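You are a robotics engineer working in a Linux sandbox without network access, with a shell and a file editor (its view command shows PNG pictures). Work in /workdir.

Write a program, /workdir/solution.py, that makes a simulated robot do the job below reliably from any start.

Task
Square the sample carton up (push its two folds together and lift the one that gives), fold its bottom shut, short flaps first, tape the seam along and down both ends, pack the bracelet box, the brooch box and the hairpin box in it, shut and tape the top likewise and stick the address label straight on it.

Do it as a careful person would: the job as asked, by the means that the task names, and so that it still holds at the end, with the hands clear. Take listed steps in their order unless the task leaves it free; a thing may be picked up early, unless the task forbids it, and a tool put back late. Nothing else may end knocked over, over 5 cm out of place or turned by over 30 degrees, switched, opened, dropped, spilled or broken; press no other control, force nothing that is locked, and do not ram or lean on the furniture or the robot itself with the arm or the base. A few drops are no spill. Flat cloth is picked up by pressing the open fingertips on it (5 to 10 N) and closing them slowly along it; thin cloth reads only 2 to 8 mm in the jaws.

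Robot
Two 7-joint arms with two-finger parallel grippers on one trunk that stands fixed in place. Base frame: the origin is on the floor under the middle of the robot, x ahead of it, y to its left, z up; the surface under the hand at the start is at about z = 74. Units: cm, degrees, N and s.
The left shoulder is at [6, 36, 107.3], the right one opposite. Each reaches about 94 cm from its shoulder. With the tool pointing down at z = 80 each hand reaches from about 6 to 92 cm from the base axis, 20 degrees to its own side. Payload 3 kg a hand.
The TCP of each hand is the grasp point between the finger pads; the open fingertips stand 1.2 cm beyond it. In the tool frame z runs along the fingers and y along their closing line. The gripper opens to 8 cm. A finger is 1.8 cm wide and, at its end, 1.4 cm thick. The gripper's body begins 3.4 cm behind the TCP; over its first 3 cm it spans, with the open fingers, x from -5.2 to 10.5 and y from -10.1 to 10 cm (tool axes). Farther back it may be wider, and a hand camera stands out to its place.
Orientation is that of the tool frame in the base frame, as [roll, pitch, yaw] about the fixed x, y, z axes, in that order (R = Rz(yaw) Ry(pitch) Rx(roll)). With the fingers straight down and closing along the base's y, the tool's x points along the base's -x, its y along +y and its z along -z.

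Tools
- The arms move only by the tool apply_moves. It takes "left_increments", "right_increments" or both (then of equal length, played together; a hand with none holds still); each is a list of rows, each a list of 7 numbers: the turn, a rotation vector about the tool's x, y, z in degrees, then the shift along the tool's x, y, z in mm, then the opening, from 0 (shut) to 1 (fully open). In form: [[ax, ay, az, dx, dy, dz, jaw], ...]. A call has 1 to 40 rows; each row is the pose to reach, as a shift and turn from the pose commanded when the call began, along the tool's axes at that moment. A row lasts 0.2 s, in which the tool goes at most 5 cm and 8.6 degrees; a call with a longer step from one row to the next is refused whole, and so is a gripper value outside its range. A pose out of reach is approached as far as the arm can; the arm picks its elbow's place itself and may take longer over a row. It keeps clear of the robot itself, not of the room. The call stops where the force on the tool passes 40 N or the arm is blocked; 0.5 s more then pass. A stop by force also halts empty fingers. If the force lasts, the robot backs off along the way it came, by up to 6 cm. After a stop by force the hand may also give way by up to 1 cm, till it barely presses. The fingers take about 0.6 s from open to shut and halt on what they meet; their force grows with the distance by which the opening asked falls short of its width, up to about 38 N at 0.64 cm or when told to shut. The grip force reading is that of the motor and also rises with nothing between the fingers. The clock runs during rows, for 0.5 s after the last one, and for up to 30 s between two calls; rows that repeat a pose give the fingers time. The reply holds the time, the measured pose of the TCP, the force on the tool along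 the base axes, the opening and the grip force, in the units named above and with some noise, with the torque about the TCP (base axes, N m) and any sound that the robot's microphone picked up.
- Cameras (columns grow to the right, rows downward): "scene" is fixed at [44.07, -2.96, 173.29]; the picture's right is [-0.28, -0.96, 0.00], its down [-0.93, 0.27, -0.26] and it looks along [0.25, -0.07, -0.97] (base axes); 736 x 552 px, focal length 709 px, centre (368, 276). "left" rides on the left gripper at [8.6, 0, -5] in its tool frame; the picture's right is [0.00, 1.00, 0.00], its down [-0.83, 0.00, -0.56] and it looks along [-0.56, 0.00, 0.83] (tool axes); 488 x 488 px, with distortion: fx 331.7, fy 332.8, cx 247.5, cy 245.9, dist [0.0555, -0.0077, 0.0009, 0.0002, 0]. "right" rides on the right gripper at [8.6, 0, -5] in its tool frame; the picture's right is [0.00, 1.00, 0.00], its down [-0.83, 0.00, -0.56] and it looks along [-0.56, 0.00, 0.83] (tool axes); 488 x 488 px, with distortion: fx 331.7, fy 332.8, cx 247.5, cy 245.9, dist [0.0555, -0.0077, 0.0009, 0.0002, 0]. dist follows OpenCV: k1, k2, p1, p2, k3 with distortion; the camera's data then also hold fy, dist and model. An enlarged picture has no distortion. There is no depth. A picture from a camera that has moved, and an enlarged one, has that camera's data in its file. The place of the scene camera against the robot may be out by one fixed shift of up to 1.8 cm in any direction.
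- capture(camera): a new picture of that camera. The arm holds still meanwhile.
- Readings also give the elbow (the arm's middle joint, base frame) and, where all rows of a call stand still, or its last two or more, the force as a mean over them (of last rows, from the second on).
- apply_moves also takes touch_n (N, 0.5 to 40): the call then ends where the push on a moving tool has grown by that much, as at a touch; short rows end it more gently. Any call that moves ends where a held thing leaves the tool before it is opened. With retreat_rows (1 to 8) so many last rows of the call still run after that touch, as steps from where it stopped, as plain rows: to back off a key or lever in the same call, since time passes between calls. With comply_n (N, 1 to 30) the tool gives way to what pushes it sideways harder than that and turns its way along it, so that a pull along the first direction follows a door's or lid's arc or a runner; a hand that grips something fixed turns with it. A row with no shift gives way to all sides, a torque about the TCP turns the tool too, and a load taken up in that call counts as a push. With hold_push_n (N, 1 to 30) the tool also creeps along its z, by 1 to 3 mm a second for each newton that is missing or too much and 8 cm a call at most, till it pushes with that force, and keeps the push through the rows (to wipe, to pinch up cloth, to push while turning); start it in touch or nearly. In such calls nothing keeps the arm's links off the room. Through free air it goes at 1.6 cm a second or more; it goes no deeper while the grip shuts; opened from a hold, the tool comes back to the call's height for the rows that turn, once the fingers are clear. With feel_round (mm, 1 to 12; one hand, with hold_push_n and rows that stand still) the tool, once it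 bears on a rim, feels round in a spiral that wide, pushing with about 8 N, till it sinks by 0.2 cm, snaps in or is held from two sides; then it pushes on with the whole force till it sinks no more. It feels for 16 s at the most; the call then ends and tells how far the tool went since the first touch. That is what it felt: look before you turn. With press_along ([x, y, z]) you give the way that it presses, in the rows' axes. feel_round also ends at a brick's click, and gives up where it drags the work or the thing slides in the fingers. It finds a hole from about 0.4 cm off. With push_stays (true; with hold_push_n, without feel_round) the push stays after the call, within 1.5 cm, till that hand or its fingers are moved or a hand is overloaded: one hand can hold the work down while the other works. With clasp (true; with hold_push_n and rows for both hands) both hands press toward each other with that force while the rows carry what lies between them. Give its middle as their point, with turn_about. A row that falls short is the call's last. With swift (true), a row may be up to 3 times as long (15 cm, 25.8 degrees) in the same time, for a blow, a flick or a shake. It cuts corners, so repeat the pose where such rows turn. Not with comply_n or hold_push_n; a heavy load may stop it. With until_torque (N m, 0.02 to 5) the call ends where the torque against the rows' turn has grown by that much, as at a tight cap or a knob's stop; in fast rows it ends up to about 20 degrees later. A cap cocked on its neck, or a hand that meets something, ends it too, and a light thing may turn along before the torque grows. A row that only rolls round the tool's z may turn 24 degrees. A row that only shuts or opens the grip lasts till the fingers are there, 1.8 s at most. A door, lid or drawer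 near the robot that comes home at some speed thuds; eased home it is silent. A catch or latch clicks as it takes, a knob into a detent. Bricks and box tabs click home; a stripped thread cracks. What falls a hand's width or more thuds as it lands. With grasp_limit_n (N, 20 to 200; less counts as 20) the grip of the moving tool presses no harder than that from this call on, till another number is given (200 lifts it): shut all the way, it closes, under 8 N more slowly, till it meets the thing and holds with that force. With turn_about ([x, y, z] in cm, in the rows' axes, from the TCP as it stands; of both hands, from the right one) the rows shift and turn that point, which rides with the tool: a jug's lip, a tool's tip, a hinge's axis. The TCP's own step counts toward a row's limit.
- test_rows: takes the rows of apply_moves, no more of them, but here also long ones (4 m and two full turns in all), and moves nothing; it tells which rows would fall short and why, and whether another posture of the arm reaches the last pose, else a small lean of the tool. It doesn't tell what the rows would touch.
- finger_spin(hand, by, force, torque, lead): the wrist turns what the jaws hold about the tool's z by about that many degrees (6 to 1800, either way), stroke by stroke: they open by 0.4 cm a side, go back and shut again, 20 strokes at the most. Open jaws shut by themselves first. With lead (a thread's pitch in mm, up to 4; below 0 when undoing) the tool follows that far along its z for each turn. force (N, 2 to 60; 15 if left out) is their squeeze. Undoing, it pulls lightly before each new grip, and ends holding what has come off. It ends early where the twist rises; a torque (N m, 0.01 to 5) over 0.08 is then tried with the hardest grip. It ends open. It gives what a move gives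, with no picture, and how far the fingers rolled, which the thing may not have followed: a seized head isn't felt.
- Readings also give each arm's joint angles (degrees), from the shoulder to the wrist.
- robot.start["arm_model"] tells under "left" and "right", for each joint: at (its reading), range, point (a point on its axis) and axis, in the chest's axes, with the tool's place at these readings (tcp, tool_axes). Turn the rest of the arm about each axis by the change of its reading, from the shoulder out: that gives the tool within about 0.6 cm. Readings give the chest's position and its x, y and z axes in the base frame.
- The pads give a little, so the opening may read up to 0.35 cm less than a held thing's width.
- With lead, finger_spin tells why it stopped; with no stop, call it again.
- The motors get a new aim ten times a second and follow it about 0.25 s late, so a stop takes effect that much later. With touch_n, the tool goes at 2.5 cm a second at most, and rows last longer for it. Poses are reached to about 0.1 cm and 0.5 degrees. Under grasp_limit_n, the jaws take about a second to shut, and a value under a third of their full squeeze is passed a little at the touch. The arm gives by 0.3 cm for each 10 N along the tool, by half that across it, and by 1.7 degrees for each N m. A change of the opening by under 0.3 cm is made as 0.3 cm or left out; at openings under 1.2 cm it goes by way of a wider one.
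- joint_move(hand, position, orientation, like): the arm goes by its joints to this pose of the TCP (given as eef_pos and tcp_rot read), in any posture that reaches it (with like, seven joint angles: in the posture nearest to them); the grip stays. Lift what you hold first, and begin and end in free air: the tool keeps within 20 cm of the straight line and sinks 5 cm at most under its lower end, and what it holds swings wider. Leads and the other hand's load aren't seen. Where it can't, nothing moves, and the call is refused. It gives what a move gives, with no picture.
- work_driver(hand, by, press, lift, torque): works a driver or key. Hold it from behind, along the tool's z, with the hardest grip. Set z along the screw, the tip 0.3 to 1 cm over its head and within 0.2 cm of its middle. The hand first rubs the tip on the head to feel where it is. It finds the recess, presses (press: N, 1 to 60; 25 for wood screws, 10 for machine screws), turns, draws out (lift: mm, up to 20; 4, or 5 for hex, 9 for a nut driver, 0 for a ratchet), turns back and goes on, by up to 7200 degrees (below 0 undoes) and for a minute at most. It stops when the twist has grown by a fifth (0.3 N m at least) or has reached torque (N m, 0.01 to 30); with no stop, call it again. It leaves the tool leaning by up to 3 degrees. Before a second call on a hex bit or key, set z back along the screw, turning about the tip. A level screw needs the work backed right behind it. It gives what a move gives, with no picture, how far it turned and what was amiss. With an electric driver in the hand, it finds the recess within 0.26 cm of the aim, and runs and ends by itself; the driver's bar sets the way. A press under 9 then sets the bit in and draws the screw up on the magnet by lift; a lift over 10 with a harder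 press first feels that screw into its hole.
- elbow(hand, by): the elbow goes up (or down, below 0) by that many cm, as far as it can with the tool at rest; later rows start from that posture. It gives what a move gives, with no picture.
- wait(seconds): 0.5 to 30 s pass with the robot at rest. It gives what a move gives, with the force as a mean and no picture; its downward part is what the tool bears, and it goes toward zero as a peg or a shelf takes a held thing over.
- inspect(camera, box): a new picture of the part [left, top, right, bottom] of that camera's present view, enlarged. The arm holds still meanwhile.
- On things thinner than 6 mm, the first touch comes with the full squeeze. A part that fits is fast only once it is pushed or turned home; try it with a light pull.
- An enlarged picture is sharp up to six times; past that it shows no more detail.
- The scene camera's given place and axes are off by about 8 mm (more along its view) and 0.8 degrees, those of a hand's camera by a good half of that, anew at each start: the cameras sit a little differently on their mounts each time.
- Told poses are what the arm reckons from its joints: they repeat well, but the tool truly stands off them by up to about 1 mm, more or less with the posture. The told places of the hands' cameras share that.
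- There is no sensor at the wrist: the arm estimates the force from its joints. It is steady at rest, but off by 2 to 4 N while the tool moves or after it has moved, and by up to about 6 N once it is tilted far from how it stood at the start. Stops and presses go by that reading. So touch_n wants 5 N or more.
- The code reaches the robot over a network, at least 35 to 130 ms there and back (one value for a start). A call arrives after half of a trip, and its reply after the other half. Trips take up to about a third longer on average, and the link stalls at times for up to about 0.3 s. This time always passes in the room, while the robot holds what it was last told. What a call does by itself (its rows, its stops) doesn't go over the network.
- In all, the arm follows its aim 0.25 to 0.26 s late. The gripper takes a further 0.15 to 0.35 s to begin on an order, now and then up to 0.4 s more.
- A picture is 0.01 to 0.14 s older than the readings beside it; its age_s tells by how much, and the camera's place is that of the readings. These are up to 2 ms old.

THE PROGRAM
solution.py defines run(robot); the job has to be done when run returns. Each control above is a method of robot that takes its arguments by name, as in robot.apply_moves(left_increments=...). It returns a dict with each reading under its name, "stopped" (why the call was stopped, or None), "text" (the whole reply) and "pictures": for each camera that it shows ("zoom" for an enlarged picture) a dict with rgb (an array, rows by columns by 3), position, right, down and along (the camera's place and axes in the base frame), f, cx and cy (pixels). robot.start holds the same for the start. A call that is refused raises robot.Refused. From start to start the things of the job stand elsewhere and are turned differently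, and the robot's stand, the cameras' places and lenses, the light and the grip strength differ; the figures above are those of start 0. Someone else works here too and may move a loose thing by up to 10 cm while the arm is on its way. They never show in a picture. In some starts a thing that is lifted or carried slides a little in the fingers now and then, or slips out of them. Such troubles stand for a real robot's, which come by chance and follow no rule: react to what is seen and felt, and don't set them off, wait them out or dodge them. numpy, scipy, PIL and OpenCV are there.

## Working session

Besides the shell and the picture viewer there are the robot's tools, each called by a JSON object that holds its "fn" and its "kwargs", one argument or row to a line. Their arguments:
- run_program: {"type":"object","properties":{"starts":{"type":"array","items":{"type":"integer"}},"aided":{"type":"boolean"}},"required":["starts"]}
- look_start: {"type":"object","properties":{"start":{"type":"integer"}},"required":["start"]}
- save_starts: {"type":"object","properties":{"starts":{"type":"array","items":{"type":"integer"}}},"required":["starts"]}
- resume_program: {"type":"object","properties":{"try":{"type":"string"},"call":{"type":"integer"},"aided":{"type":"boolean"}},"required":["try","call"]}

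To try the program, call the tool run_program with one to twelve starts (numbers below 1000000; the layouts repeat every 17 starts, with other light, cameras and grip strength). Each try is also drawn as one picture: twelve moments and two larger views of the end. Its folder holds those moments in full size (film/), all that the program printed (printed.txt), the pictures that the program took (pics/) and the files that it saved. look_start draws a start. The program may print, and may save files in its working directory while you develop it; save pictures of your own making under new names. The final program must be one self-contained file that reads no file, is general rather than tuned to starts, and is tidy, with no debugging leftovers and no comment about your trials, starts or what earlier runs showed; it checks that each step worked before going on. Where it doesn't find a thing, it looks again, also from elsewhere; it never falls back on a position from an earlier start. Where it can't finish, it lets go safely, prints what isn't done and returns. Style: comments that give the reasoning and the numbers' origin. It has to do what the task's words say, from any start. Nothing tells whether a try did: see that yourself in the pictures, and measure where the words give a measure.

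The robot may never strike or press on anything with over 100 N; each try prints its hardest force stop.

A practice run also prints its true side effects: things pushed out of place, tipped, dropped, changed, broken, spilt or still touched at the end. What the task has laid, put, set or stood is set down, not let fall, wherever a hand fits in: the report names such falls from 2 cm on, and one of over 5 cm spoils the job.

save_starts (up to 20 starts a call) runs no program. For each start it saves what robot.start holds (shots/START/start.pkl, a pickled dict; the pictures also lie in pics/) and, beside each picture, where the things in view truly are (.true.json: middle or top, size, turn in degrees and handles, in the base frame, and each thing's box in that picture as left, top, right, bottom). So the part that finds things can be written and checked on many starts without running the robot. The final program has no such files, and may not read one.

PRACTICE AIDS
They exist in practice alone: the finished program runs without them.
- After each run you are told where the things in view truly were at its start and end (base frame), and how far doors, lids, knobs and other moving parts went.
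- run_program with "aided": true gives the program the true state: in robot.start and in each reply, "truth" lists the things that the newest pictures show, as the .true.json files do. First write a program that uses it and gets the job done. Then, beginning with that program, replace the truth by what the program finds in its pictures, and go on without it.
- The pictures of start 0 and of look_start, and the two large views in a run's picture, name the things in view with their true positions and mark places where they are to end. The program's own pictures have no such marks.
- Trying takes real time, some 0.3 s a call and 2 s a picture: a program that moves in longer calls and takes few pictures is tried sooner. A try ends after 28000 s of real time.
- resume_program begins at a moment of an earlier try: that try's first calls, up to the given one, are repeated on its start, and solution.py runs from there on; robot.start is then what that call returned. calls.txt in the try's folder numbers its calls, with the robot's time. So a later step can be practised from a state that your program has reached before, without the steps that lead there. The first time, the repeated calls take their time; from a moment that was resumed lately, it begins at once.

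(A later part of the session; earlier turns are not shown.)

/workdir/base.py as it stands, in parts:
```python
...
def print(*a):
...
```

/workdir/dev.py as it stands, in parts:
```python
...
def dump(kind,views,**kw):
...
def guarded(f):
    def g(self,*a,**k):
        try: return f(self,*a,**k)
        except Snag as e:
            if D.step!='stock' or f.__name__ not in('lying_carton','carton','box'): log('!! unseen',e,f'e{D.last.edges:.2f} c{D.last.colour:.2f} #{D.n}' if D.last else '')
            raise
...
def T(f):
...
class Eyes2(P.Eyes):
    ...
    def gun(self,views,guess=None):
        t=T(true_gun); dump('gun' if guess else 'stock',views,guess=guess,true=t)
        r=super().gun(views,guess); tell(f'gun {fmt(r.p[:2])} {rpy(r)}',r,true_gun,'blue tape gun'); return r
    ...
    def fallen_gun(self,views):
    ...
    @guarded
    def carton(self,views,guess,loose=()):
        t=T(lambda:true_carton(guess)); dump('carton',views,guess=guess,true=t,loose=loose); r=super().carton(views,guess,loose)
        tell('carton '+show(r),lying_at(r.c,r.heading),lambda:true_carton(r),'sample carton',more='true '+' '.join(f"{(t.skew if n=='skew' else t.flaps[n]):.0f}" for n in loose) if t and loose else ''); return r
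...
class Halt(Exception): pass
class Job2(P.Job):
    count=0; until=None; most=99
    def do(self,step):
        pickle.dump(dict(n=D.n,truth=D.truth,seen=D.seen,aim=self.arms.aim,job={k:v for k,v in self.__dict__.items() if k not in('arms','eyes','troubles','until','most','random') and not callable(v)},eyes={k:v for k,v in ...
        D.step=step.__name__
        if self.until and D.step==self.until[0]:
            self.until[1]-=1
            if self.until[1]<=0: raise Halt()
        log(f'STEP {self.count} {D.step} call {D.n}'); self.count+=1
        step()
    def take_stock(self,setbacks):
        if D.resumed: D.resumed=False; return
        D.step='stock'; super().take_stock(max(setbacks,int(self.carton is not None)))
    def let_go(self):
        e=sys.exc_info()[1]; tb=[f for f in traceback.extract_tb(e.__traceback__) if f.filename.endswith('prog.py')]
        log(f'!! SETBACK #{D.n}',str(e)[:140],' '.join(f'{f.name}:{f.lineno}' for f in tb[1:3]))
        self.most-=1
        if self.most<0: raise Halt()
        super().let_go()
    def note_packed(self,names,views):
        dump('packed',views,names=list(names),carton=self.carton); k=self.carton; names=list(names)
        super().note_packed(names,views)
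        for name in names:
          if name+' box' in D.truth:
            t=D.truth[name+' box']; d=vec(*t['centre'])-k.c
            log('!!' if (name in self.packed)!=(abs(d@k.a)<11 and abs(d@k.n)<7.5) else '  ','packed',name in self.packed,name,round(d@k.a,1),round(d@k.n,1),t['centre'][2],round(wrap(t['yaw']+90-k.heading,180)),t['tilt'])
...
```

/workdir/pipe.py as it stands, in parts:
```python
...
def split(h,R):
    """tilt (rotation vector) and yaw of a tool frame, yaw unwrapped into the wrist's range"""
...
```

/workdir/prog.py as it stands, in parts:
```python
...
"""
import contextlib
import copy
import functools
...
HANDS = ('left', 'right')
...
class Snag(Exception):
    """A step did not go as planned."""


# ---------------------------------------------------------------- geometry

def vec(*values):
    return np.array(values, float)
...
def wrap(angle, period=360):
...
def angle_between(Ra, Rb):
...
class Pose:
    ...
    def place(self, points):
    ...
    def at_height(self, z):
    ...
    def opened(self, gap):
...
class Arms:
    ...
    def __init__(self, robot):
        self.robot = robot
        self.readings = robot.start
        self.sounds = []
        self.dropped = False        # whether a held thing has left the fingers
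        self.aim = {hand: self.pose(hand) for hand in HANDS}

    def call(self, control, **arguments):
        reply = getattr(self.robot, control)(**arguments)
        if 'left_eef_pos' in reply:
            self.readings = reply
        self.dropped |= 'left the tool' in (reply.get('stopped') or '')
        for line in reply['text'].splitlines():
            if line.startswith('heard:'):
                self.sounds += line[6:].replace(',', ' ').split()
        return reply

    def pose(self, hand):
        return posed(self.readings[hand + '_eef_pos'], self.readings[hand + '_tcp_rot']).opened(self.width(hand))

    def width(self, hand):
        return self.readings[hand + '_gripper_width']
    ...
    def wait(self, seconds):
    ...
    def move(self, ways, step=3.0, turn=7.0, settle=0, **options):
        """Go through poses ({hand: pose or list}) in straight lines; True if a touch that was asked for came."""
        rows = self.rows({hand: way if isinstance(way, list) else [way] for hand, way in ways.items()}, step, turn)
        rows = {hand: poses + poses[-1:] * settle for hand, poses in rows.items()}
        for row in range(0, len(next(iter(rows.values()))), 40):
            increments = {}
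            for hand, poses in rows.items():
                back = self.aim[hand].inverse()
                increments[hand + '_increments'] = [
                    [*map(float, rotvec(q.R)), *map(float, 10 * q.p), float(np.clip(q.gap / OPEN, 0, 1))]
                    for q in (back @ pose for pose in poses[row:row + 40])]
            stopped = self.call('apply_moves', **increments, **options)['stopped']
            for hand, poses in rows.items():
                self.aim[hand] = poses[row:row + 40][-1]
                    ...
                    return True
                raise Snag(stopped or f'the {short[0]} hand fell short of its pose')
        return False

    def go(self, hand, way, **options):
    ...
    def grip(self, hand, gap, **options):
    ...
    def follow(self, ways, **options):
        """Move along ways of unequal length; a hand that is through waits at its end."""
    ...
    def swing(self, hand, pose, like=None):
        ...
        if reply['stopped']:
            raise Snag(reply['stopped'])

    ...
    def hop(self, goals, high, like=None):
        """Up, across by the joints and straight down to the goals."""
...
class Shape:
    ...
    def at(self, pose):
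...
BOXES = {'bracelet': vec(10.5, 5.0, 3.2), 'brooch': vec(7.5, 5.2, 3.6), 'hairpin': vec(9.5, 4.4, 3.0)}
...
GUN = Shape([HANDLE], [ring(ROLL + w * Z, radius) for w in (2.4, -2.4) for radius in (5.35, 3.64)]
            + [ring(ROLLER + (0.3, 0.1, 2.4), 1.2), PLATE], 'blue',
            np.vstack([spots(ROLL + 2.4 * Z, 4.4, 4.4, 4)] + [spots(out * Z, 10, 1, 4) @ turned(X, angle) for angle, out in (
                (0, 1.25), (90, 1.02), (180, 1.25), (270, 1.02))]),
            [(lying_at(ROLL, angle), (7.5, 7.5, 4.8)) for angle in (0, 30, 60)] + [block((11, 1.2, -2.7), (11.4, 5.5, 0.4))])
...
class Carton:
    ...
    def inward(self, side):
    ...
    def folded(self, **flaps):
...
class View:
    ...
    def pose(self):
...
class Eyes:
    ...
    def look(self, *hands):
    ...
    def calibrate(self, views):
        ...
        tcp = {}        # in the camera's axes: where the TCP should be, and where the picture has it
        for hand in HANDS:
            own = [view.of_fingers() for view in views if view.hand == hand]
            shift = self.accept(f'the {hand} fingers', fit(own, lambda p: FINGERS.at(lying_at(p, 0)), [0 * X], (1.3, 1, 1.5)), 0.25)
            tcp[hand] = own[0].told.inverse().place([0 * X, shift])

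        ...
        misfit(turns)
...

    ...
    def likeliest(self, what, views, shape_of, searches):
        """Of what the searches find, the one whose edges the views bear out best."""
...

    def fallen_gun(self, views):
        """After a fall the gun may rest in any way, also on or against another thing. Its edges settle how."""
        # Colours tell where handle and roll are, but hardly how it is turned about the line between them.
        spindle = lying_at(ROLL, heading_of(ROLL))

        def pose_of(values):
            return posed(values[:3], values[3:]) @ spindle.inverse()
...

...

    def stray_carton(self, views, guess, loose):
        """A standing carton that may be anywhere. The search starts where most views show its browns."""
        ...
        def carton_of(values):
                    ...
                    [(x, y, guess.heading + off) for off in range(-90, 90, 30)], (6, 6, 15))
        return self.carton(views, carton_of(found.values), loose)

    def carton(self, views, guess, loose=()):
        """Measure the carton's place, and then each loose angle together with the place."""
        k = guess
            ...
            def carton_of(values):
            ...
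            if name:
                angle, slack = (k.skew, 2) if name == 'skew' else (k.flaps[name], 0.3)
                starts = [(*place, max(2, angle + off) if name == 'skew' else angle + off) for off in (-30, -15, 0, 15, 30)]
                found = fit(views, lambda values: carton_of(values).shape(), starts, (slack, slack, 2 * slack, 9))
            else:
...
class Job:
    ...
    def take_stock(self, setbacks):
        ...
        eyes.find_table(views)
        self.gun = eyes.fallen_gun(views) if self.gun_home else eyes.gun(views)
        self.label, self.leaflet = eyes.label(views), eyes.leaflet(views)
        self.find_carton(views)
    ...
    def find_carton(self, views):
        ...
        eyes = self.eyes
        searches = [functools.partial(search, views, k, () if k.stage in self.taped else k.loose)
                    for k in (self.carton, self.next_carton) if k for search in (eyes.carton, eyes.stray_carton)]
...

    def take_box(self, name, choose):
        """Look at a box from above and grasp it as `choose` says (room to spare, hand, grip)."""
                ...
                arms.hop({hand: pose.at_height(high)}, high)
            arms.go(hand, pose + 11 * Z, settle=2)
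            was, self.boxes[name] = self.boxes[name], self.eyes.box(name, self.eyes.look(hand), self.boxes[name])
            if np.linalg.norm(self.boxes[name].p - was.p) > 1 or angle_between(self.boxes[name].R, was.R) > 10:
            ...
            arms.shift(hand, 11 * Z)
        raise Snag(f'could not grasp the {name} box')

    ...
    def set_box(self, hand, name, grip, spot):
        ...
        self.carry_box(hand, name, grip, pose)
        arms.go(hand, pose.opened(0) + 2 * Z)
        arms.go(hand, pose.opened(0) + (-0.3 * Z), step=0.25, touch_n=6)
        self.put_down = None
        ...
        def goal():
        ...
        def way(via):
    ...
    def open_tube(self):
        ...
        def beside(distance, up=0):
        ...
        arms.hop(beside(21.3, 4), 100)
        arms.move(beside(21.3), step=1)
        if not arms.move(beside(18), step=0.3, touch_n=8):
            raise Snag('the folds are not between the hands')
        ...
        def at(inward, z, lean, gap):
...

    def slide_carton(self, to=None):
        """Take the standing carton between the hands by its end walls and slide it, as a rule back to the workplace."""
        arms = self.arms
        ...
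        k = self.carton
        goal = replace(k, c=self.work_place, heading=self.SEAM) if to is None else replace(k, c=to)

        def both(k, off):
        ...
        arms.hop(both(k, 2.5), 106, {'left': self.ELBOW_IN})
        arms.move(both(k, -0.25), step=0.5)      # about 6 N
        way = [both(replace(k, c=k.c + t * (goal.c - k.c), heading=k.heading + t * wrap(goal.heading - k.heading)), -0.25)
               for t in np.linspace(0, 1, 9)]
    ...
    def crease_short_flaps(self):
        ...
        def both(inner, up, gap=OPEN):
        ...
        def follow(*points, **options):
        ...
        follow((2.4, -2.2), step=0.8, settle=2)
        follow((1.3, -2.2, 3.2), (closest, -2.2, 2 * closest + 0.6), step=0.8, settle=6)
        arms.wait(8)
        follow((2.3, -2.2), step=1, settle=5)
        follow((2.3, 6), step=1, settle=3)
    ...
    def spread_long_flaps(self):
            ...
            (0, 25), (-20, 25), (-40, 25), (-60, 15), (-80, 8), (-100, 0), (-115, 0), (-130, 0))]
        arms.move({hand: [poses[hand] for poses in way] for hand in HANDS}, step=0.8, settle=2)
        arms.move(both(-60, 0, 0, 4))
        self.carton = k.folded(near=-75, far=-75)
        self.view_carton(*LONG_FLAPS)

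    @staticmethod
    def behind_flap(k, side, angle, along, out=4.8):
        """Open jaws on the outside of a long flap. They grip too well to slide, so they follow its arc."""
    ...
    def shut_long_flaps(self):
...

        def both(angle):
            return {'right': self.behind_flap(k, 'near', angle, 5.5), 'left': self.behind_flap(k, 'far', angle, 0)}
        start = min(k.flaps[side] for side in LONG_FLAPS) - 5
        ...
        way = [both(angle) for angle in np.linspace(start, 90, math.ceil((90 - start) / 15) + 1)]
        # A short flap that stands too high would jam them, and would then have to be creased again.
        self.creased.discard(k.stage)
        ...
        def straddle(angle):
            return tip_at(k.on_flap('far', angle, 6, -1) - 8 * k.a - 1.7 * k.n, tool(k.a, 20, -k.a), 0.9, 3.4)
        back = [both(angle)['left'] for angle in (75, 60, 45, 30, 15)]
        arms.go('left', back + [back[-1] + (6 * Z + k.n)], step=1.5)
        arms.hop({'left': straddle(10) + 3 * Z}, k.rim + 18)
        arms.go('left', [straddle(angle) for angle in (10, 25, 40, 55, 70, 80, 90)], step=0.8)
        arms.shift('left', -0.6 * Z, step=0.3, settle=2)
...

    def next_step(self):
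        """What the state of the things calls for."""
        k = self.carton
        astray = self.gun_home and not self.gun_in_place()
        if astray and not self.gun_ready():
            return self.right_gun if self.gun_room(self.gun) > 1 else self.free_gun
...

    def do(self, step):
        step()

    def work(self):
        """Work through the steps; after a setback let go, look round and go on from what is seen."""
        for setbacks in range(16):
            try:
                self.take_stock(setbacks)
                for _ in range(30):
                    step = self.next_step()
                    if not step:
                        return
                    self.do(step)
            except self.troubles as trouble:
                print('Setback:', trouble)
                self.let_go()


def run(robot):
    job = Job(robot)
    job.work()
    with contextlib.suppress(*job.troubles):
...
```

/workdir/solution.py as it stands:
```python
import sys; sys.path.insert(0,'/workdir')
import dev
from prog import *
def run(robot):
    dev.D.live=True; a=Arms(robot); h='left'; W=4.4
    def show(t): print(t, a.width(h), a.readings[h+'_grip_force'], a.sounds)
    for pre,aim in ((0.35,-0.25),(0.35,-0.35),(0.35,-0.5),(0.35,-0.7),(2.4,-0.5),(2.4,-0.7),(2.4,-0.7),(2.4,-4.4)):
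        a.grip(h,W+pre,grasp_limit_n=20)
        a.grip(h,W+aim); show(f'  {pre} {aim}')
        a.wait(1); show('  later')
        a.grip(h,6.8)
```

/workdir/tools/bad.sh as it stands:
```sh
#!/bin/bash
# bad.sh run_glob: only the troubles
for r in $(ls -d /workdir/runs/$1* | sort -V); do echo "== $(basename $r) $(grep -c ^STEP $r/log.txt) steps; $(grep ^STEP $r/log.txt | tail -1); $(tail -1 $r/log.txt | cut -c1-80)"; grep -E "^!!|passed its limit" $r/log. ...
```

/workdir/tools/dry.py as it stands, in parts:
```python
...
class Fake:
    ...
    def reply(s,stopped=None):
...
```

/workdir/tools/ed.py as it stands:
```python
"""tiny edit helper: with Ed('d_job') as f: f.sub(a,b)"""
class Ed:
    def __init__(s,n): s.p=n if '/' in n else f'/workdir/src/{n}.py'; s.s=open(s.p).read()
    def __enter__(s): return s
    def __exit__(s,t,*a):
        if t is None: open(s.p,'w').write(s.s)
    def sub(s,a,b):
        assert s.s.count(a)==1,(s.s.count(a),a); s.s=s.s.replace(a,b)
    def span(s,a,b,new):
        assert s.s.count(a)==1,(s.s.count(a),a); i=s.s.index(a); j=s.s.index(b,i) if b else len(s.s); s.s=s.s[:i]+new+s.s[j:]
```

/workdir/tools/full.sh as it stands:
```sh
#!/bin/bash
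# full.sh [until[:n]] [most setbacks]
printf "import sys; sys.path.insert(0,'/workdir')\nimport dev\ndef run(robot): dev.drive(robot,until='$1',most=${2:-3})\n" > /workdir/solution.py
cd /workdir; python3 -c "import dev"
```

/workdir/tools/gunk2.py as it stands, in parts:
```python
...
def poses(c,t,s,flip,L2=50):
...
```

```bash
cd /workdir && cat > /tmp/e.py <<'E'
from ed import Ed
with Ed('a_base') as f:
    f.sub('import contextlib\n','import collections\nimport contextlib\n')
    f.sub('''    """A step did not go as planned."""
''','''    """A step did not go as planned."""


class Slip(Snag):
    """A held thing has left the fingers."""
''')
    f.sub('''        self.sounds = []
        self.dropped = False        # whether a held thing has left the fingers
''','')
    f.sub('''        self.dropped |= 'left the tool' in (reply.get('stopped') or '')
        for line in reply['text'].splitlines():
            if line.startswith('heard:'):
                self.sounds += line[6:].replace(',', ' ').split()
        return reply
''','''        return reply

    @staticmethod
    def snag(stopped):
        return (Slip if 'left the tool' in stopped else Snag)(stopped)
''')
    f.sub("raise Snag(stopped or f'the","raise self.snag(stopped or f'the")
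    f.sub("raise Snag(reply['stopped'])","raise self.snag(reply['stopped'])")
with Ed('c_eyes') as f:
    f.sub('''    def fallen_gun(self, views):
        """After a fall the gun may rest in any way, also on or against another thing. Its edges settle how."""
''','''    def fallen_gun(self, views):
        """After a fall the gun may rest in any way, also on or against another thing."""
        return self.likeliest('the tape gun', views, GUN.at, [lambda: self.gun(views), lambda: self.tumbled_gun(views)])

    def tumbled_gun(self, views):
''')
    f.sub("        # Colours tell where handle and roll are, but hardly how it is turned about the line between them.\n",
          '''        """Colours tell where handle and roll are; the edges settle how it is turned about the line between them."""\n''')
    f.sub('''    def stray_carton(self, views, guess, loose):''','''    def stray_carton(self, views, guess, loose, swing):''')
    f.sub("return self.carton(views, carton_of(found.values), loose)","return self.carton(views, carton_of(found.values), loose, swing)")
    f.sub('''    def carton(self, views, guess, loose=()):
        """Measure the carton's place, and then each loose angle together with the place."""''','''    def carton(self, views, guess, loose=(), swing=30):
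        """Measure the carton's place, and then each loose angle, up to `swing` off the guess, together with the place."""''')
    f.sub('''                angle, slack = (k.skew, 2) if name == 'skew' else (k.flaps[name], 0.3)
                starts = [(*place, max(2, angle + off) if name == 'skew' else angle + off) for off in (-30, -15, 0, 15, 30)]
''','''                angle, slack, least, most = (k.skew, 2, 2, 110) if name == 'skew' else (k.flaps[name], 0.3, -100, 130)
                starts = [(*place, start) for start in np.unique(np.clip(angle + np.arange(-swing, swing + 1, 15), least, most))]
''')
with Ed('d_job') as f:
    f.sub("        self.gun = eyes.fallen_gun(views) if self.gun_home else eyes.gun(views)\n","        self.gun = (eyes.fallen_gun if setbacks else eyes.gun)(views)\n")
    f.sub("functools.partial(search, views, k, () if k.stage in self.taped else k.loose)","functools.partial(search, views, k, () if k.stage in self.taped else k.loose, 120)")
    f.span('''            arms.go(hand, pose + 11 * Z, settle=2)
            was, self.boxes[name] =''','''        raise Snag(f'could not grasp the {name} box')''','''            if self.close_in(hand, name, grip) and not arms.go(hand, self.boxes[name] @ grip, step=0.2, touch_n=8):
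                # Told to shut, the jaws would strike the card; an opening 0.7 cm under its width squeezes with 17 N.
                width = BOXES[name][1]
                arms.grip(hand, width - 0.7, grasp_limit_n=20)
                if abs(arms.width(hand) - width) < 0.45:
                    self.put_down = functools.partial(self.set_box, hand, name, grip, self.boxes[name])
                    return hand, grip
                arms.grip(hand, grip.gap)
            arms.go(hand, arms.aim[hand].at_height(pose.p[2] + 11))
''')
    f.sub('''    def take_box(self, name, choose):''','''    def close_in(self, hand, name, grip):
        """Come down over a box, looking at it on the way. False if it turns out to lie elsewhere."""
        for height in (11, 3.5):
            was = self.boxes[name]
            self.arms.go(hand, was @ grip + height * Z, settle=2)
            box = self.boxes[name] = self.eyes.box(name, self.eyes.look(hand), was)
            if np.linalg.norm(box.p - was.p) > 1 or angle_between(box.R, was.R) > 10:
                return False
        return True

    def take_box(self, name, choose):''')
    f.sub('''        arms.go(hand, pose.opened(0) + 2 * Z)
        arms.go(hand, pose.opened(0) + (-0.3 * Z), step=0.25, touch_n=6)''','''        arms.go(hand, pose.opened(None) + 2 * Z)
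        arms.go(hand, pose.opened(None) + (-0.3 * Z), step=0.25, touch_n=6)''')
    f.sub('''        arms.move(beside(21.3), step=1)
''','''        arms.move(beside(21.3, 0.8), step=1)
        arms.move(beside(21.3), step=0.15)
''')
    f.sub('''    def slide_carton(self, to=None):
        """Take the standing carton between the hands by its end walls and slide it, as a rule back to the workplace."""''','''    def slide_carton(self):
        """Take the standing carton between the hands by its end walls and slide it back to the workplace."""''')
    f.sub("heading=self.SEAM) if to is None else replace(k, c=to)","heading=self.SEAM)")
    f.sub("arms.move(both(k, -0.25), step=0.5)      # about 6 N","arms.move(both(k, -0.55), step=0.5)      # about 13 N")
    f.sub("wrap(goal.heading - k.heading)), -0.25)","wrap(goal.heading - k.heading)), -0.55)")
    f.sub('''        follow((1.3, -2.2, 3.2), (closest, -2.2, 2 * closest + 0.6), step=0.8, settle=6)
        arms.wait(8)
''','''        pinch = closest, -2.2, 2 * closest + 0.6
        with contextlib.suppress(Slip):     # the robot takes a flap that slides along a finger for a thing lost
            follow((1.3, -2.2, 3.2), pinch, step=0.8, settle=3)
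        follow(pinch, step=0.8, settle=3)
        arms.wait(8)
''')
    f.span('''        def both(angle):
            return {'right': self.behind_flap(k, 'near', angle, 5.5)''','''        # A short flap that stands too high''','''        def at(hand, angle):
            return self.behind_flap(k, sides[hand], angle, 5.5 if hand == 'right' else 0)
        # Both hands meet their flaps at once and end at once, so that their pushes on the carton cancel.
        ways = {hand: [at(hand, angle) for angle in np.linspace(k.flaps[side] - 5, 90, 13)] for hand, side in sides.items()}
        arms.hop({hand: way[0] + (-2.5 * k.inward(sides[hand])) for hand, way in ways.items()}, k.rim + 18)
''')
    f.sub('''        arms.move({hand: [poses[hand] for poses in way] for hand in HANDS}, step=0.8, settle=2)
        self.creased.add(k.stage)
        self.carton = k.folded(near=40, far=40)
        arms.move({hand: pose + (-0.45 * Z) for hand, pose in both(90).items()}, step=0.3)
''','''        arms.move(ways, step=0.8, settle=2)
        self.creased.add(k.stage)
        self.carton = k.folded(near=40, far=40)
        arms.move({hand: way[-1] + (-0.45 * Z) for hand, way in ways.items()}, step=0.3)
''')
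    f.sub('''        back = [both(angle)['left'] for angle in (75, 60, 45, 30, 15)]''','''        back = [at('left', angle) for angle in (75, 60, 45, 30, 15)]''')
    f.sub('''        arms.hop({'left': straddle(10) + 3 * Z}, k.rim + 18)
''','''        arms.hop({'left': straddle(10).at_height(k.rim + 18)}, k.rim + 18)
        seen = self.eyes.carton(self.eyes.look('left'), k.folded(near=90, far=40))
        if np.linalg.norm(seen.c - k.c) > 1.5 or abs(seen.heading - k.heading) > 5:
            raise Snag('the carton has slid away under the hands')
        arms.go('left', straddle(10) + 3 * Z, step=4.5)
''')
    f.span('''    def let_go(self):''','''        for hand in HANDS:
            with contextlib.suppress(*self.troubles):
                arms.grip''','''    def let_go(self, trouble):
        """Set down what is still held, open the jaws, and draw the hands back and up."""
        arms = self.arms
        put_down, self.put_down = self.put_down, None
        if put_down and not isinstance(trouble, Slip):
            with contextlib.suppress(*self.troubles):
                put_down()
''')
    f.span('''    def do(self, step):''','''

def run(robot):''','''    def work(self):
        """Work through the steps; after a setback let go, look round and go on from what is seen."""
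        tries = collections.Counter()
        for setbacks in range(16):
            try:
                self.take_stock(setbacks)
                while (step := self.next_step()) and tries[step] < 10:
                    tries[step] += 1
                    step()
                return
            except self.troubles as trouble:
                print('Setback:', trouble)
                self.let_go(trouble)
''')
with Ed('/workdir/dev.py') as f:
    f.sub('''    def do(self,step):
''','''    def next_step(self):
        step=super().next_step()
        if not step: return step
        if self.count>=self.cap: raise Halt()
''')
    f.sub("self.count+=1\n        step()\n","self.count+=1\n        return step\n")
    f.sub("count=0; until=None; most=99","count=0; until=None; most=99; cap=45")
    f.sub("    def let_go(self):","    def let_go(self,trouble):")
    f.sub("super().let_go()","super().let_go(trouble)")
    f.sub("def carton(self,views,guess,loose=()):","def carton(self,views,guess,loose=(),swing=30):")
    f.sub("r=super().carton(views,guess,loose)","r=super().carton(views,guess,loose,swing)")
    f.sub("not in('lying_carton','carton','box')","not in('lying_carton','carton','box','gun')")
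    f.sub("t=T(true_gun); dump('gun' if guess else 'stock',views,guess=guess,true=t)","t=T(true_gun); guess and dump('gun',views,guess=guess,true=t)")
E
PYTHONPATH=tools python3 /tmp/e.py && python3 -c "import dev" && grep -n "sounds\|dropped" src/*.py
```

```text
(no output)
```

```bash
cd /workdir && tools/full.sh "" 6
```

```text
(no output)
```

{"fn": "run_program", "kwargs": {
  "starts": [131,132],
  "aided": true
}}

```text
start 131: the program ran to its end; ended at 985 s after 428 calls; force stops 0; side effects: none; picture: runs/103_start131/film.png
truly, at the start (base frame, cm): sample carton middle [63.1, -24.3, 74.2], turned -62.0 degrees; bracelet box middle [67.3, -3.8, 75.6], turned -69.0 degrees; sample carton inside top [59.4, -26.3, 81.8], turned -62.0 degrees; brooch box middle [59.4, 14.4, 75.8], turned -2.0 degrees; hairpin box middle [71.6, 16.2, 75.5], turned -143.0 degrees; address label middle [88.0, 6.0, 81.5], turned -62.0 degrees; sample carton left bottom flap middle [54.2, -25.1, 74.8], turned to 0.0 degrees (shut 90.0, open 0.0); sample carton front bottom flap middle [55.5, -28.4, 74.2], turned to 0.0 degrees (shut 90.0, open 0.0); sample carton left wall middle [61.4, -21.2, 74.8], turned to 2.0 degrees (shut 90.0, open 0.0); sample carton back bottom flap middle [62.6, -41.6, 75.1], turned to 0.0 degrees (shut 90.0, open 0.0); sample carton left top flap middle [68.7, -17.3, 74.8], turned to 0.0 degrees (shut 90.0, open 0.0); sample carton back wall middle [70.2, -37.5, 75.1], turned to 178.0 degrees (shut 90.0, open 0.0); sample carton front top flap middle [70.7, -20.2, 74.2], turned to 0.0 degrees (shut 90.0, open 0.0); sample carton back top flap middle [77.8, -33.4, 75.1], turned to 0.0 degrees (shut 90.0, open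 0.0)
truly, at the end (base frame, cm): sample carton middle [58.4, -10.7, 79.0], turned -57.0 degrees; address label middle [54.9, -12.8, 84.0], turned -147.0 degrees; sample carton right top flap middle [56.1, -21.4, 83.1], turned to 94.4 degrees (shut 90.0, open 0.0); sample carton back top flap middle [49.1, -17.6, 83.8], turned to 90.3 degrees (shut 90.0, open 0.0); sample carton right wall middle [58.3, -24.5, 79.0], turned to 87.4 degrees (shut 90.0, open 0.0); sample carton back wall middle [45.9, -19.7, 79.0], turned to 92.6 degrees (shut 90.0, open 0.0); sample carton front top flap middle [55.2, -12.8, 83.8], turned to 90.4 degrees (shut 90.0, open 0.0); sample carton left top flap middle [48.2, -8.9, 83.0], turned to 96.0 degrees (shut 90.0, open 0.0)
truly, parts that move: sample carton left bottom flap turns from 90 (shut) to 0 (open) degrees: 0 at the start, 0 to 146.8 on the way, 89.7 at the end; sample carton front bottom flap turns from 90 (shut) to 0 (open) degrees: 0 at the start, -0.4 to 90.4 on the way, 90 at the end; sample carton left wall turns from 90 (shut) to 0 (open) degrees: 2 at the start, 2 to 105.8 on the way, 87.4 at the end; sample carton back bottom flap turns from 90 (shut) to 0 (open) degrees: 0 at the start, -7.1 to 90.5 on the way, 89.9 at the end; sample carton left top flap turns from 90 (shut) to 0 (open) degrees: 0 at the start, -1 to 158.1 on the way, 96 at the end; sample carton back wall turns from 90 (shut) to 0 (open) degrees: 178 at the start, 74.2 to 178 on the way, 92.6 at the end; sample carton front top flap turns from 90 (shut) to 0 (open) degrees: 0 at the start, -142.3 to 90.5 on the way, 90.4 at the end; sample carton back top flap turns from 90 (shut) to 0 (open) degrees: 0 at the start, -146 to 90.5 on the way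, 90.3 at the end

start 132: the program ran to its end; ended at 1010 s after 443 calls; force stops 0; side effects: none; picture: runs/103_start132/film.png
truly, at the start (base frame, cm): bracelet box middle [59.8, -7.0, 75.6], turned -177.0 degrees; sample carton inside top [75.7, -24.3, 81.8], turned -157.0 degrees; brooch box middle [45.8, 0.4, 75.8], turned -57.0 degrees; hairpin box middle [83.0, 20.6, 75.5], turned 166.0 degrees; address label middle [78.4, 3.5, 81.5], turned -96.0 degrees; sample carton right bottom flap middle [57.1, -27.8, 74.4], turned to -0.0 degrees (shut 90.0, open 0.0); sample carton back bottom flap middle [60.1, -26.1, 75.1], turned to 0.0 degrees (shut 90.0, open 0.0); sample carton right wall middle [60.3, -35.4, 74.4], turned to 2.0 degrees (shut 90.0, open 0.0); sample carton back wall middle [63.5, -34.0, 75.1], turned to 178.0 degrees (shut 90.0, open 0.0); sample carton right top flap middle [63.6, -43.0, 74.4], turned to -0.0 degrees (shut 90.0, open 0.0); sample carton back top flap middle [66.9, -42.0, 75.1], turned to 0.0 degrees (shut 90.0, open 0.0); sample carton front bottom flap middle [73.9, -20.2, 74.2], turned to 0.0 degrees (shut 90.0, open 0.0); label feeder middle [81.0, 3.2, 77.7], turned -96.0 degrees; sample carton left bottom flap middle [77.3, -19.2, 74.8], turned to 0.0 degrees (shut 90.0, open 0.0); sample carton left wall middle [80.6, -26.8, 74.8], turned to 2.0 degrees (shut 90.0, open 0.0); sample carton front top flap middle [80.7, -36.1, 74.2], turned to 0.0 degrees (shut 90.0, open 0.0)
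truly, at the end (base frame, cm): sample carton middle [61.0, -10.5, 79.0], turned -59.0 degrees; address label middle [57.9, -13.0, 84.0], turned -149.0 degrees; sample carton right top flap middle [58.3, -21.2, 83.1], turned to 94.2 degrees (shut 90.0, open 0.0); sample carton back top flap middle [51.5, -17.1, 83.8], turned to 90.3 degrees (shut 90.0, open 0.0); sample carton right wall middle [60.4, -24.3, 79.0], turned to 87.4 degrees (shut 90.0, open 0.0); sample carton back wall middle [48.2, -19.0, 79.0], turned to 92.6 degrees (shut 90.0, open 0.0); sample carton front top flap middle [57.8, -12.5, 83.8], turned to 90.4 degrees (shut 90.0, open 0.0); sample carton left top flap middle [50.9, -8.4, 83.1], turned to 94.3 degrees (shut 90.0, open 0.0)
truly, parts that move: sample carton right bottom flap turns from 90 (shut) to 0 (open) degrees: -0 at the start, -0.1 to 163.8 on the way, 89.9 at the end; sample carton back bottom flap turns from 90 (shut) to 0 (open) degrees: 0 at the start, -7.1 to 90.6 on the way, 90 at the end; sample carton right wall turns from 90 (shut) to 0 (open) degrees: 2 at the start, 2 to 107.3 on the way, 87.4 at the end; sample carton back wall turns from 90 (shut) to 0 (open) degrees: 178 at the start, 72.7 to 178 on the way, 92.6 at the end; sample carton right top flap turns from 90 (shut) to 0 (open) degrees: -0 at the start, -0 to 154.9 on the way, 94.2 at the end; sample carton back top flap turns from 90 (shut) to 0 (open) degrees: 0 at the start, -146.2 to 90.4 on the way, 90.3 at the end; sample carton front bottom flap turns from 90 (shut) to 0 (open) degrees: 0 at the start, -0.3 to 90.5 on the way, 90 at the end; sample carton left bottom flap turns from 90 (shut) to 0 (open) degrees: 0 at the start, 0 to 145.6 on the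 way, 89.7 at the end
```

```bash
cd /workdir; tools/bad.sh 103; grep -hE "^(  |!!) ?(bracelet|brooch|hairpin) " runs/103*/log.txt | awk '{print $1,$5,$6,$7,$8,$9}' | tail -32 | paste - - ; grep -h -E "n90 f40" runs/103*/log.txt; for r in runs/103*; do awk '/^STEP/{s=$3} s=="pack"||s=="clear_workplace"' $r/log.txt | grep -oE 'w[3-5]\.[0-9]/[0-9]+' | uniq | tr '\n' ' '; echo; grep packed $r/log.txt; done
```

```text
== 103_start131 19 steps; STEP 18 stick_label call 388; DONE 426 []
== 103_start132 19 steps; STEP 18 stick_label call 404; DONE 442 []
brooch err[0.0 0.1] 0.3 e0.65 c0.85	hairpin err[-0.1 -0.1] -0.8 e0.54 c0.68
hairpin err[0.0 -0.0] -0.8 e0.69 c0.79	hairpin err[0.0 -0.0] -0.8 e0.70 c0.79
hairpin err[0.0 -0.0] 0.1 e0.67 c0.78	bracelet err[-0.1 -0.0] -0.5 e0.74 c0.86
bracelet err[-0.0 -0.0] -0.5 e0.72 c0.87	bracelet err[-0.0 -0.0] 0.2 e0.73 c0.87
brooch err[-0.1 0.0] 0.2 e0.69 c0.83	brooch err[-0.0 -0.0] 0.1 e0.74 c0.81
hairpin err[0.1 -0.0] 0.0 e0.67 c0.78	hairpin err[0.1 0.1] -0.1 e0.66 c0.79
bracelet err[-0.0 -0.1] 0.2 e0.75 c0.86	bracelet err[0.0 -0.0] 0.1 e0.72 c0.88
bracelet err[0.0 -0.1] -0.0 e0.60 c0.71	brooch err[0.1 -0.0] 0.1 e0.57 c0.79
hairpin err[0.0 -0.2] -0.6 e0.53 c0.72	hairpin err[-0.1 -0.1] -0.7 e0.69 c0.80
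hairpin err[-0.1 -0.1] -0.6 e0.63 c0.80	hairpin err[-0.0 -0.0] -0.1 e0.66 c0.80
brooch err[0.1 0.0] -0.3 e0.59 c0.83	brooch err[0.1 0.0] -0.0 e0.60 c0.80
brooch err[0.0 0.0] -0.2 e0.62 c0.83	bracelet err[0.0 -0.0] -0.4 e0.71 c0.85
bracelet err[-0.1 0.0] -0.6 e0.55 c0.88	bracelet err[-0.1 0.0] -0.3 e0.70 c0.88
brooch err[-0.0 0.0] -0.2 e0.67 c0.83	brooch err[-0.0 0.0] 0.1 e0.65 c0.82
hairpin err[0.0 0.0] 0.0 e0.70 c0.78	hairpin err[-0.0 -0.0] 0.3 e0.69 c0.74
bracelet err[-0.3 0.0] -0.2 e0.74 c0.85	bracelet err[0.0 0.0] -0.4 e0.60 c0.83
   carton bot [55.5 -14.6] h-57.0 sk87 l109 r110 n90 f40 err[-0.0 -0.1] -0.0 e0.35 c0.00 
   carton upr [56.6 -14.0] h-57.0 sk93 l95 r94 n90 f40 err[0.0 -0.1] -0.0 e0.37 c0.00 
   carton bot [55.0 -14.8] h-57.2 sk87 l112 r113 n90 f40 err[-0.1 -0.0] -0.2 e0.37 c0.00 
   carton upr [54.6 -14.8] h-59.0 sk93 l95 r95 n90 f40 err[-0.1 0.0] 0.0 e0.35 c0.00 
w4.3/18 w4.3/19 w4.3/18 w4.9/19 w4.9/18 w5.1/18 w5.1/17 w4.3/18 w4.9/17 
   packed True brooch 0.5 -2.2 76.8 17 8
   packed True hairpin -0.4 2.9 76.6 11 3
   packed True bracelet -0.2 0.0 79.9 -89 5
w4.3/18 w4.3/19 w4.3/18 w5.1/18 w5.1/19 w5.1/18 w5.1/19 w4.9/19 w5.0/18 w5.0/19 w4.2/18 w4.2/19 w4.9/19 w4.9/18 
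   packed True brooch 0.5 -2.5 77.0 16 10
   packed True hairpin -0.3 2.8 76.8 10 1
   packed True bracelet -0.1 0.0 80.0 -90 6
```

```bash
cd /workdir && for r in runs/103_* runs/100_start10* runs/093_start10[347]; do echo $r $(date -r $r/state0.pk +%T) $(date -r $r/log.txt +%T) $(date -r $r/film.png +%T); done
```

```text
runs/103_start131 23:50:00 00:16:10 00:00:00
runs/103_start132 23:49:58 00:17:08 00:00:00
runs/100_start102 18:30:17 18:57:12 00:00:00
runs/100_start105 18:29:51 19:01:55 00:00:00
runs/100_start106 18:29:53 19:04:25 00:00:00
runs/100_start109 18:29:56 18:58:16 00:00:00
runs/093_start103 14:32:49 14:58:46 00:00:00
runs/093_start104 14:33:08 14:58:46 00:00:00
runs/093_start107 14:33:10 14:57:51 00:00:00
```

```bash
cd /workdir && for r in runs/100_start11* runs/093_start11*; do echo $r $(date -r $r/state0.pk +%T) $(date -r $r/log.txt +%T); done; cp -r src view/src_103
```

```text
runs/100_start111 18:30:16 18:55:46
runs/100_start112 18:30:19 18:57:19
runs/100_start114 18:29:47 19:00:15
runs/100_start115 18:30:11 23:25:36
runs/093_start110 14:33:09 16:00:12
runs/093_start113 14:33:06 15:00:01
runs/093_start116 14:32:50 14:57:18
runs/093_start117 14:33:05 14:50:32
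runs/093_start118 14:32:44 14:58:19
```

{"fn": "run_program", "kwargs": {
  "starts": [119,120,121,122,123,124,125,126,127,128,129,130],
  "aided": true
}}

```text
start 119: the program ran to its end; ended at 921 s after 408 calls; force stops 0; side effects: none; picture: runs/104_start119/film.png
truly, at the start (base frame, cm): sample carton middle [64.8, -18.4, 74.2], turned -82.0 degrees; bracelet box middle [69.3, 1.3, 75.6], turned -71.0 degrees; sample carton inside top [60.6, -19.0, 81.8], turned -82.0 degrees; brooch box middle [57.4, 5.8, 75.8], turned -169.0 degrees; hairpin box middle [51.8, 20.2, 75.5], turned 26.0 degrees; address label middle [73.2, 19.3, 81.5], turned -100.0 degrees; sample carton front bottom flap middle [56.2, -19.6, 74.2], turned to 0.0 degrees (shut 90.0, open 0.0); sample carton left bottom flap middle [56.1, -16.1, 74.8], turned to 0.0 degrees (shut 90.0, open 0.0); sample carton back bottom flap middle [58.3, -34.4, 75.1], turned to 0.0 degrees (shut 90.0, open 0.0); sample carton left wall middle [64.3, -14.9, 74.8], turned to 2.0 degrees (shut 90.0, open 0.0); sample carton back wall middle [66.8, -33.2, 75.1], turned to 178.0 degrees (shut 90.0, open 0.0); label feeder middle [75.7, 18.8, 77.7], turned -100.0 degrees; sample carton left top flap middle [72.4, -13.8, 74.8], turned to 0.0 degrees (shut 90.0, open 0.0); sample carton front top flap middle [73.3, -17.2, 74.2], turned to 0.0 degrees (shut 90.0, open 0.0); sample carton back top flap middle [75.4, -32.1, 75.1], turned to 0.0 degrees (shut 90.0, open 0.0); blue tape gun middle [66.7, -51.7, 76.9], turned -23.0 degrees
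truly, at the end (base frame, cm): sample carton middle [61.0, -8.5, 79.0], turned -58.0 degrees; address label middle [57.8, -10.7, 84.0], turned -149.0 degrees; sample carton right top flap middle [58.4, -19.2, 83.0], turned to 96.5 degrees (shut 90.0, open 0.0); sample carton back top flap middle [51.5, -15.1, 83.8], turned to 90.4 degrees (shut 90.0, open 0.0); sample carton right wall middle [60.5, -22.3, 79.0], turned to 87.4 degrees (shut 90.0, open 0.0); blue tape gun middle [66.9, -51.7, 76.9], turned -23.0 degrees; sample carton back wall middle [48.3, -17.1, 79.0], turned to 92.6 degrees (shut 90.0, open 0.0); sample carton front top flap middle [57.7, -10.5, 83.8], turned to 90.4 degrees (shut 90.0, open 0.0)
truly, parts that move: sample carton front bottom flap turns from 90 (shut) to 0 (open) degrees: 0 at the start, -0.3 to 90.6 on the way, 90 at the end; sample carton left bottom flap turns from 90 (shut) to 0 (open) degrees: 0 at the start, 0 to 142.9 on the way, 89.7 at the end; sample carton back bottom flap turns from 90 (shut) to 0 (open) degrees: 0 at the start, -6.9 to 90.7 on the way, 90 at the end; sample carton left wall turns from 90 (shut) to 0 (open) degrees: 2 at the start, 2 to 107.7 on the way, 87.4 at the end; sample carton back wall turns from 90 (shut) to 0 (open) degrees: 178 at the start, 72.3 to 178 on the way, 92.6 at the end; sample carton left top flap turns from 90 (shut) to 0 (open) degrees: 0 at the start, -1 to 155.7 on the way, 94.7 at the end; sample carton front top flap turns from 90 (shut) to 0 (open) degrees: 0 at the start, -143.3 to 90.4 on the way, 90.4 at the end; sample carton back top flap turns from 90 (shut) to 0 (open) degrees: 0 at the start, -145.5 to 90.5 on the way, 90.4 at the end

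start 120: the program ran to its end; ended at 1148 s after 500 calls; force stops 0; side effects: none; picture: runs/104_start120/film.png
truly, at the start (base frame, cm): bracelet box middle [63.6, -7.4, 75.6], turned 43.0 degrees; sample carton inside top [56.8, -27.4, 81.8], turned -172.0 degrees; brooch box middle [49.9, 20.5, 75.8], turned -126.0 degrees; hairpin box middle [48.9, 7.1, 75.5], turned 39.0 degrees; address label middle [79.3, 2.9, 81.5], turned -65.0 degrees; sample carton back wall middle [42.5, -33.6, 75.1], turned to 178.0 degrees (shut 90.0, open 0.0); sample carton back bottom flap middle [41.3, -25.0, 75.1], turned to 0.0 degrees (shut 90.0, open 0.0); sample carton back top flap middle [43.7, -42.1, 75.1], turned to 0.0 degrees (shut 90.0, open 0.0); sample carton front bottom flap middle [56.2, -23.0, 74.2], turned to 0.0 degrees (shut 90.0, open 0.0); sample carton right top flap middle [40.1, -42.2, 74.4], turned to -0.0 degrees (shut 90.0, open 0.0); sample carton left wall middle [60.8, -31.1, 74.8], turned to 2.0 degrees (shut 90.0, open 0.0); sample carton left bottom flap middle [59.7, -22.9, 74.8], turned to 0.0 degrees (shut 90.0, open 0.0); sample carton front top flap middle [58.5, -40.1, 74.2], turned to 0.0 degrees (shut 90.0, open 0.0); sample carton left top flap middle [61.9, -39.3, 74.8], turned to 0.0 degrees (shut 90.0, open 0.0); label feeder middle [81.7, 3.9, 77.7], turned -65.0 degrees
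truly, at the end (base frame, cm): sample carton middle [58.7, -19.6, 79.0], turned -59.0 degrees; address label middle [55.7, -22.1, 84.0], turned -149.0 degrees; sample carton right top flap middle [56.0, -30.3, 83.1], turned to 94.2 degrees (shut 90.0, open 0.0); sample carton back top flap middle [49.1, -26.2, 83.8], turned to 90.3 degrees (shut 90.0, open 0.0); sample carton back wall middle [45.9, -28.2, 79.0], turned to 92.6 degrees (shut 90.0, open 0.0); sample carton right wall middle [58.1, -33.5, 79.0], turned to 87.4 degrees (shut 90.0, open 0.0); sample carton front top flap middle [55.4, -21.6, 83.8], turned to 90.5 degrees (shut 90.0, open 0.0); sample carton left top flap middle [48.6, -17.5, 83.0], turned to 95.9 degrees (shut 90.0, open 0.0); blue tape gun middle [63.8, -63.3, 76.9], turned -9.0 degrees; sample carton left wall middle [46.4, -14.4, 79.0], turned to 87.4 degrees (shut 90.0, open 0.0)
truly, parts that move: sample carton back wall turns from 90 (shut) to 0 (open) degrees: 178 at the start, 72.6 to 178 on the way, 92.6 at the end; sample carton back bottom flap turns from 90 (shut) to 0 (open) degrees: 0 at the start, -7 to 90.5 on the way, 90 at the end; sample carton back top flap turns from 90 (shut) to 0 (open) degrees: 0 at the start, -145.4 to 90.4 on the way, 90.3 at the end; sample carton front bottom flap turns from 90 (shut) to 0 (open) degrees: 0 at the start, -0.6 to 90.4 on the way, 90 at the end; sample carton right top flap turns from 90 (shut) to 0 (open) degrees: -0 at the start, -0 to 155.3 on the way, 94.2 at the end; sample carton left wall turns from 90 (shut) to 0 (open) degrees: 2 at the start, 2 to 107.4 on the way, 87.4 at the end; sample carton left bottom flap turns from 90 (shut) to 0 (open) degrees: 0 at the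 start, 0 to 146.9 on the way, 89.7 at the end; sample carton front top flap turns from 90 (shut) to 0 (open) degrees: 0 at the start, -140.7 to 90.5 on the way, 90.5 at the end
Setback: the bracelet box is not to be seen

start 121: the program ran to its end; ended at 992 s after 444 calls; force stops 0; side effects: none; picture: runs/104_start121/film.png
truly, at the start (base frame, cm): bracelet box middle [69.7, -5.2, 75.6], turned 139.0 degrees; sample carton inside top [70.3, -24.6, 81.8], turned -175.0 degrees; brooch box middle [55.0, -9.6, 75.8], turned 152.0 degrees; hairpin box middle [65.8, 8.3, 75.5], turned 34.0 degrees; address label middle [84.4, -2.1, 81.5], turned -84.0 degrees; sample carton right wall middle [52.2, -30.4, 74.4], turned to 2.0 degrees (shut 90.0, open 0.0); sample carton right top flap middle [53.0, -38.6, 74.4], turned to -0.0 degrees (shut 90.0, open 0.0); sample carton back wall middle [55.8, -30.1, 75.1], turned to 178.0 degrees (shut 90.0, open 0.0); sample carton back top flap middle [56.5, -38.7, 75.1], turned to 0.0 degrees (shut 90.0, open 0.0); sample carton right bottom flap middle [51.6, -22.2, 74.4], turned to -0.0 degrees (shut 90.0, open 0.0); sample carton back bottom flap middle [55.0, -21.5, 75.1], turned to 0.0 degrees (shut 90.0, open 0.0); sample carton front top flap middle [71.4, -37.4, 74.2], turned to 0.0 degrees (shut 90.0, open 0.0); sample carton front bottom flap middle [70.0, -20.2, 74.2], turned to 0.0 degrees (shut 90.0, open 0.0); sample carton left wall middle [74.2, -28.5, 74.8], turned to 2.0 degrees (shut 90.0, open 0.0); sample carton left top flap middle [74.9, -36.7, 74.8], turned to 0.0 degrees (shut 90.0, open 0.0); sample carton left bottom flap middle [73.5, -20.3, 74.8], turned to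 0.0 degrees (shut 90.0, open 0.0)
truly, at the end (base frame, cm): sample carton middle [52.4, -10.6, 79.0], turned -58.0 degrees; address label middle [48.9, -12.8, 84.0], turned -148.0 degrees; sample carton right top flap middle [49.9, -21.3, 83.1], turned to 94.4 degrees (shut 90.0, open 0.0); sample carton right wall middle [52.1, -24.4, 79.0], turned to 87.4 degrees (shut 90.0, open 0.0); sample carton back top flap middle [43.0, -17.3, 83.8], turned to 90.3 degrees (shut 90.0, open 0.0); sample carton back wall middle [39.8, -19.3, 79.0], turned to 92.6 degrees (shut 90.0, open 0.0); sample carton front top flap middle [49.2, -12.6, 83.8], turned to 90.4 degrees (shut 90.0, open 0.0); sample carton left top flap middle [42.3, -8.6, 83.0], turned to 95.7 degrees (shut 90.0, open 0.0); blue tape gun middle [65.5, -68.8, 76.9], turned 15.0 degrees
truly, parts that move: sample carton right wall turns from 90 (shut) to 0 (open) degrees: 2 at the start, 2 to 107.6 on the way, 87.4 at the end; sample carton right top flap turns from 90 (shut) to 0 (open) degrees: -0 at the start, -0 to 155.5 on the way, 94.4 at the end; sample carton back wall turns from 90 (shut) to 0 (open) degrees: 178 at the start, 72.4 to 178 on the way, 92.6 at the end; sample carton back top flap turns from 90 (shut) to 0 (open) degrees: 0 at the start, -144.9 to 90.5 on the way, 90.3 at the end; sample carton right bottom flap turns from 90 (shut) to 0 (open) degrees: -0 at the start, -0 to 159.6 on the way, 89.9 at the end; sample carton back bottom flap turns from 90 (shut) to 0 (open) degrees: 0 at the start, -6.9 to 90.7 on the way, 90 at the end; sample carton front top flap turns from 90 (shut) to 0 (open) degrees: 0 at the start, -141.6 to 90.5 on the way, 90.4 at the end; sample carton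 front bottom flap turns from 90 (shut) to 0 (open) degrees: 0 at the start, -0.3 to 90.7 on the way, 90 at the end

start 122: the program ran to its end; ended at 1022 s after 451 calls; force stops 0; side effects: none; picture: runs/104_start122/film.png
truly, at the start (base frame, cm): sample carton middle [72.8, -31.5, 74.2], turned -86.0 degrees; bracelet box middle [73.4, -12.2, 75.6], turned -14.0 degrees; sample carton inside top [68.6, -31.8, 81.8], turned -86.0 degrees; brooch box middle [63.6, -8.8, 75.8], turned 126.0 degrees; hairpin box middle [69.7, 8.7, 75.5], turned -90.0 degrees; address label middle [84.8, -0.9, 81.5], turned -92.0 degrees; sample carton left bottom flap middle [64.3, -28.5, 74.8], turned to 0.0 degrees (shut 90.0, open 0.0); sample carton front bottom flap middle [64.1, -32.1, 74.2], turned to 0.0 degrees (shut 90.0, open 0.0); sample carton back bottom flap middle [65.1, -47.0, 75.1], turned to 0.0 degrees (shut 90.0, open 0.0); label feeder middle [87.4, -1.0, 77.7], turned -92.0 degrees; sample carton right bottom flap middle [65.7, -50.5, 74.4], turned to -0.0 degrees (shut 90.0, open 0.0); sample carton left wall middle [72.5, -28.0, 74.8], turned to 2.0 degrees (shut 90.0, open 0.0)
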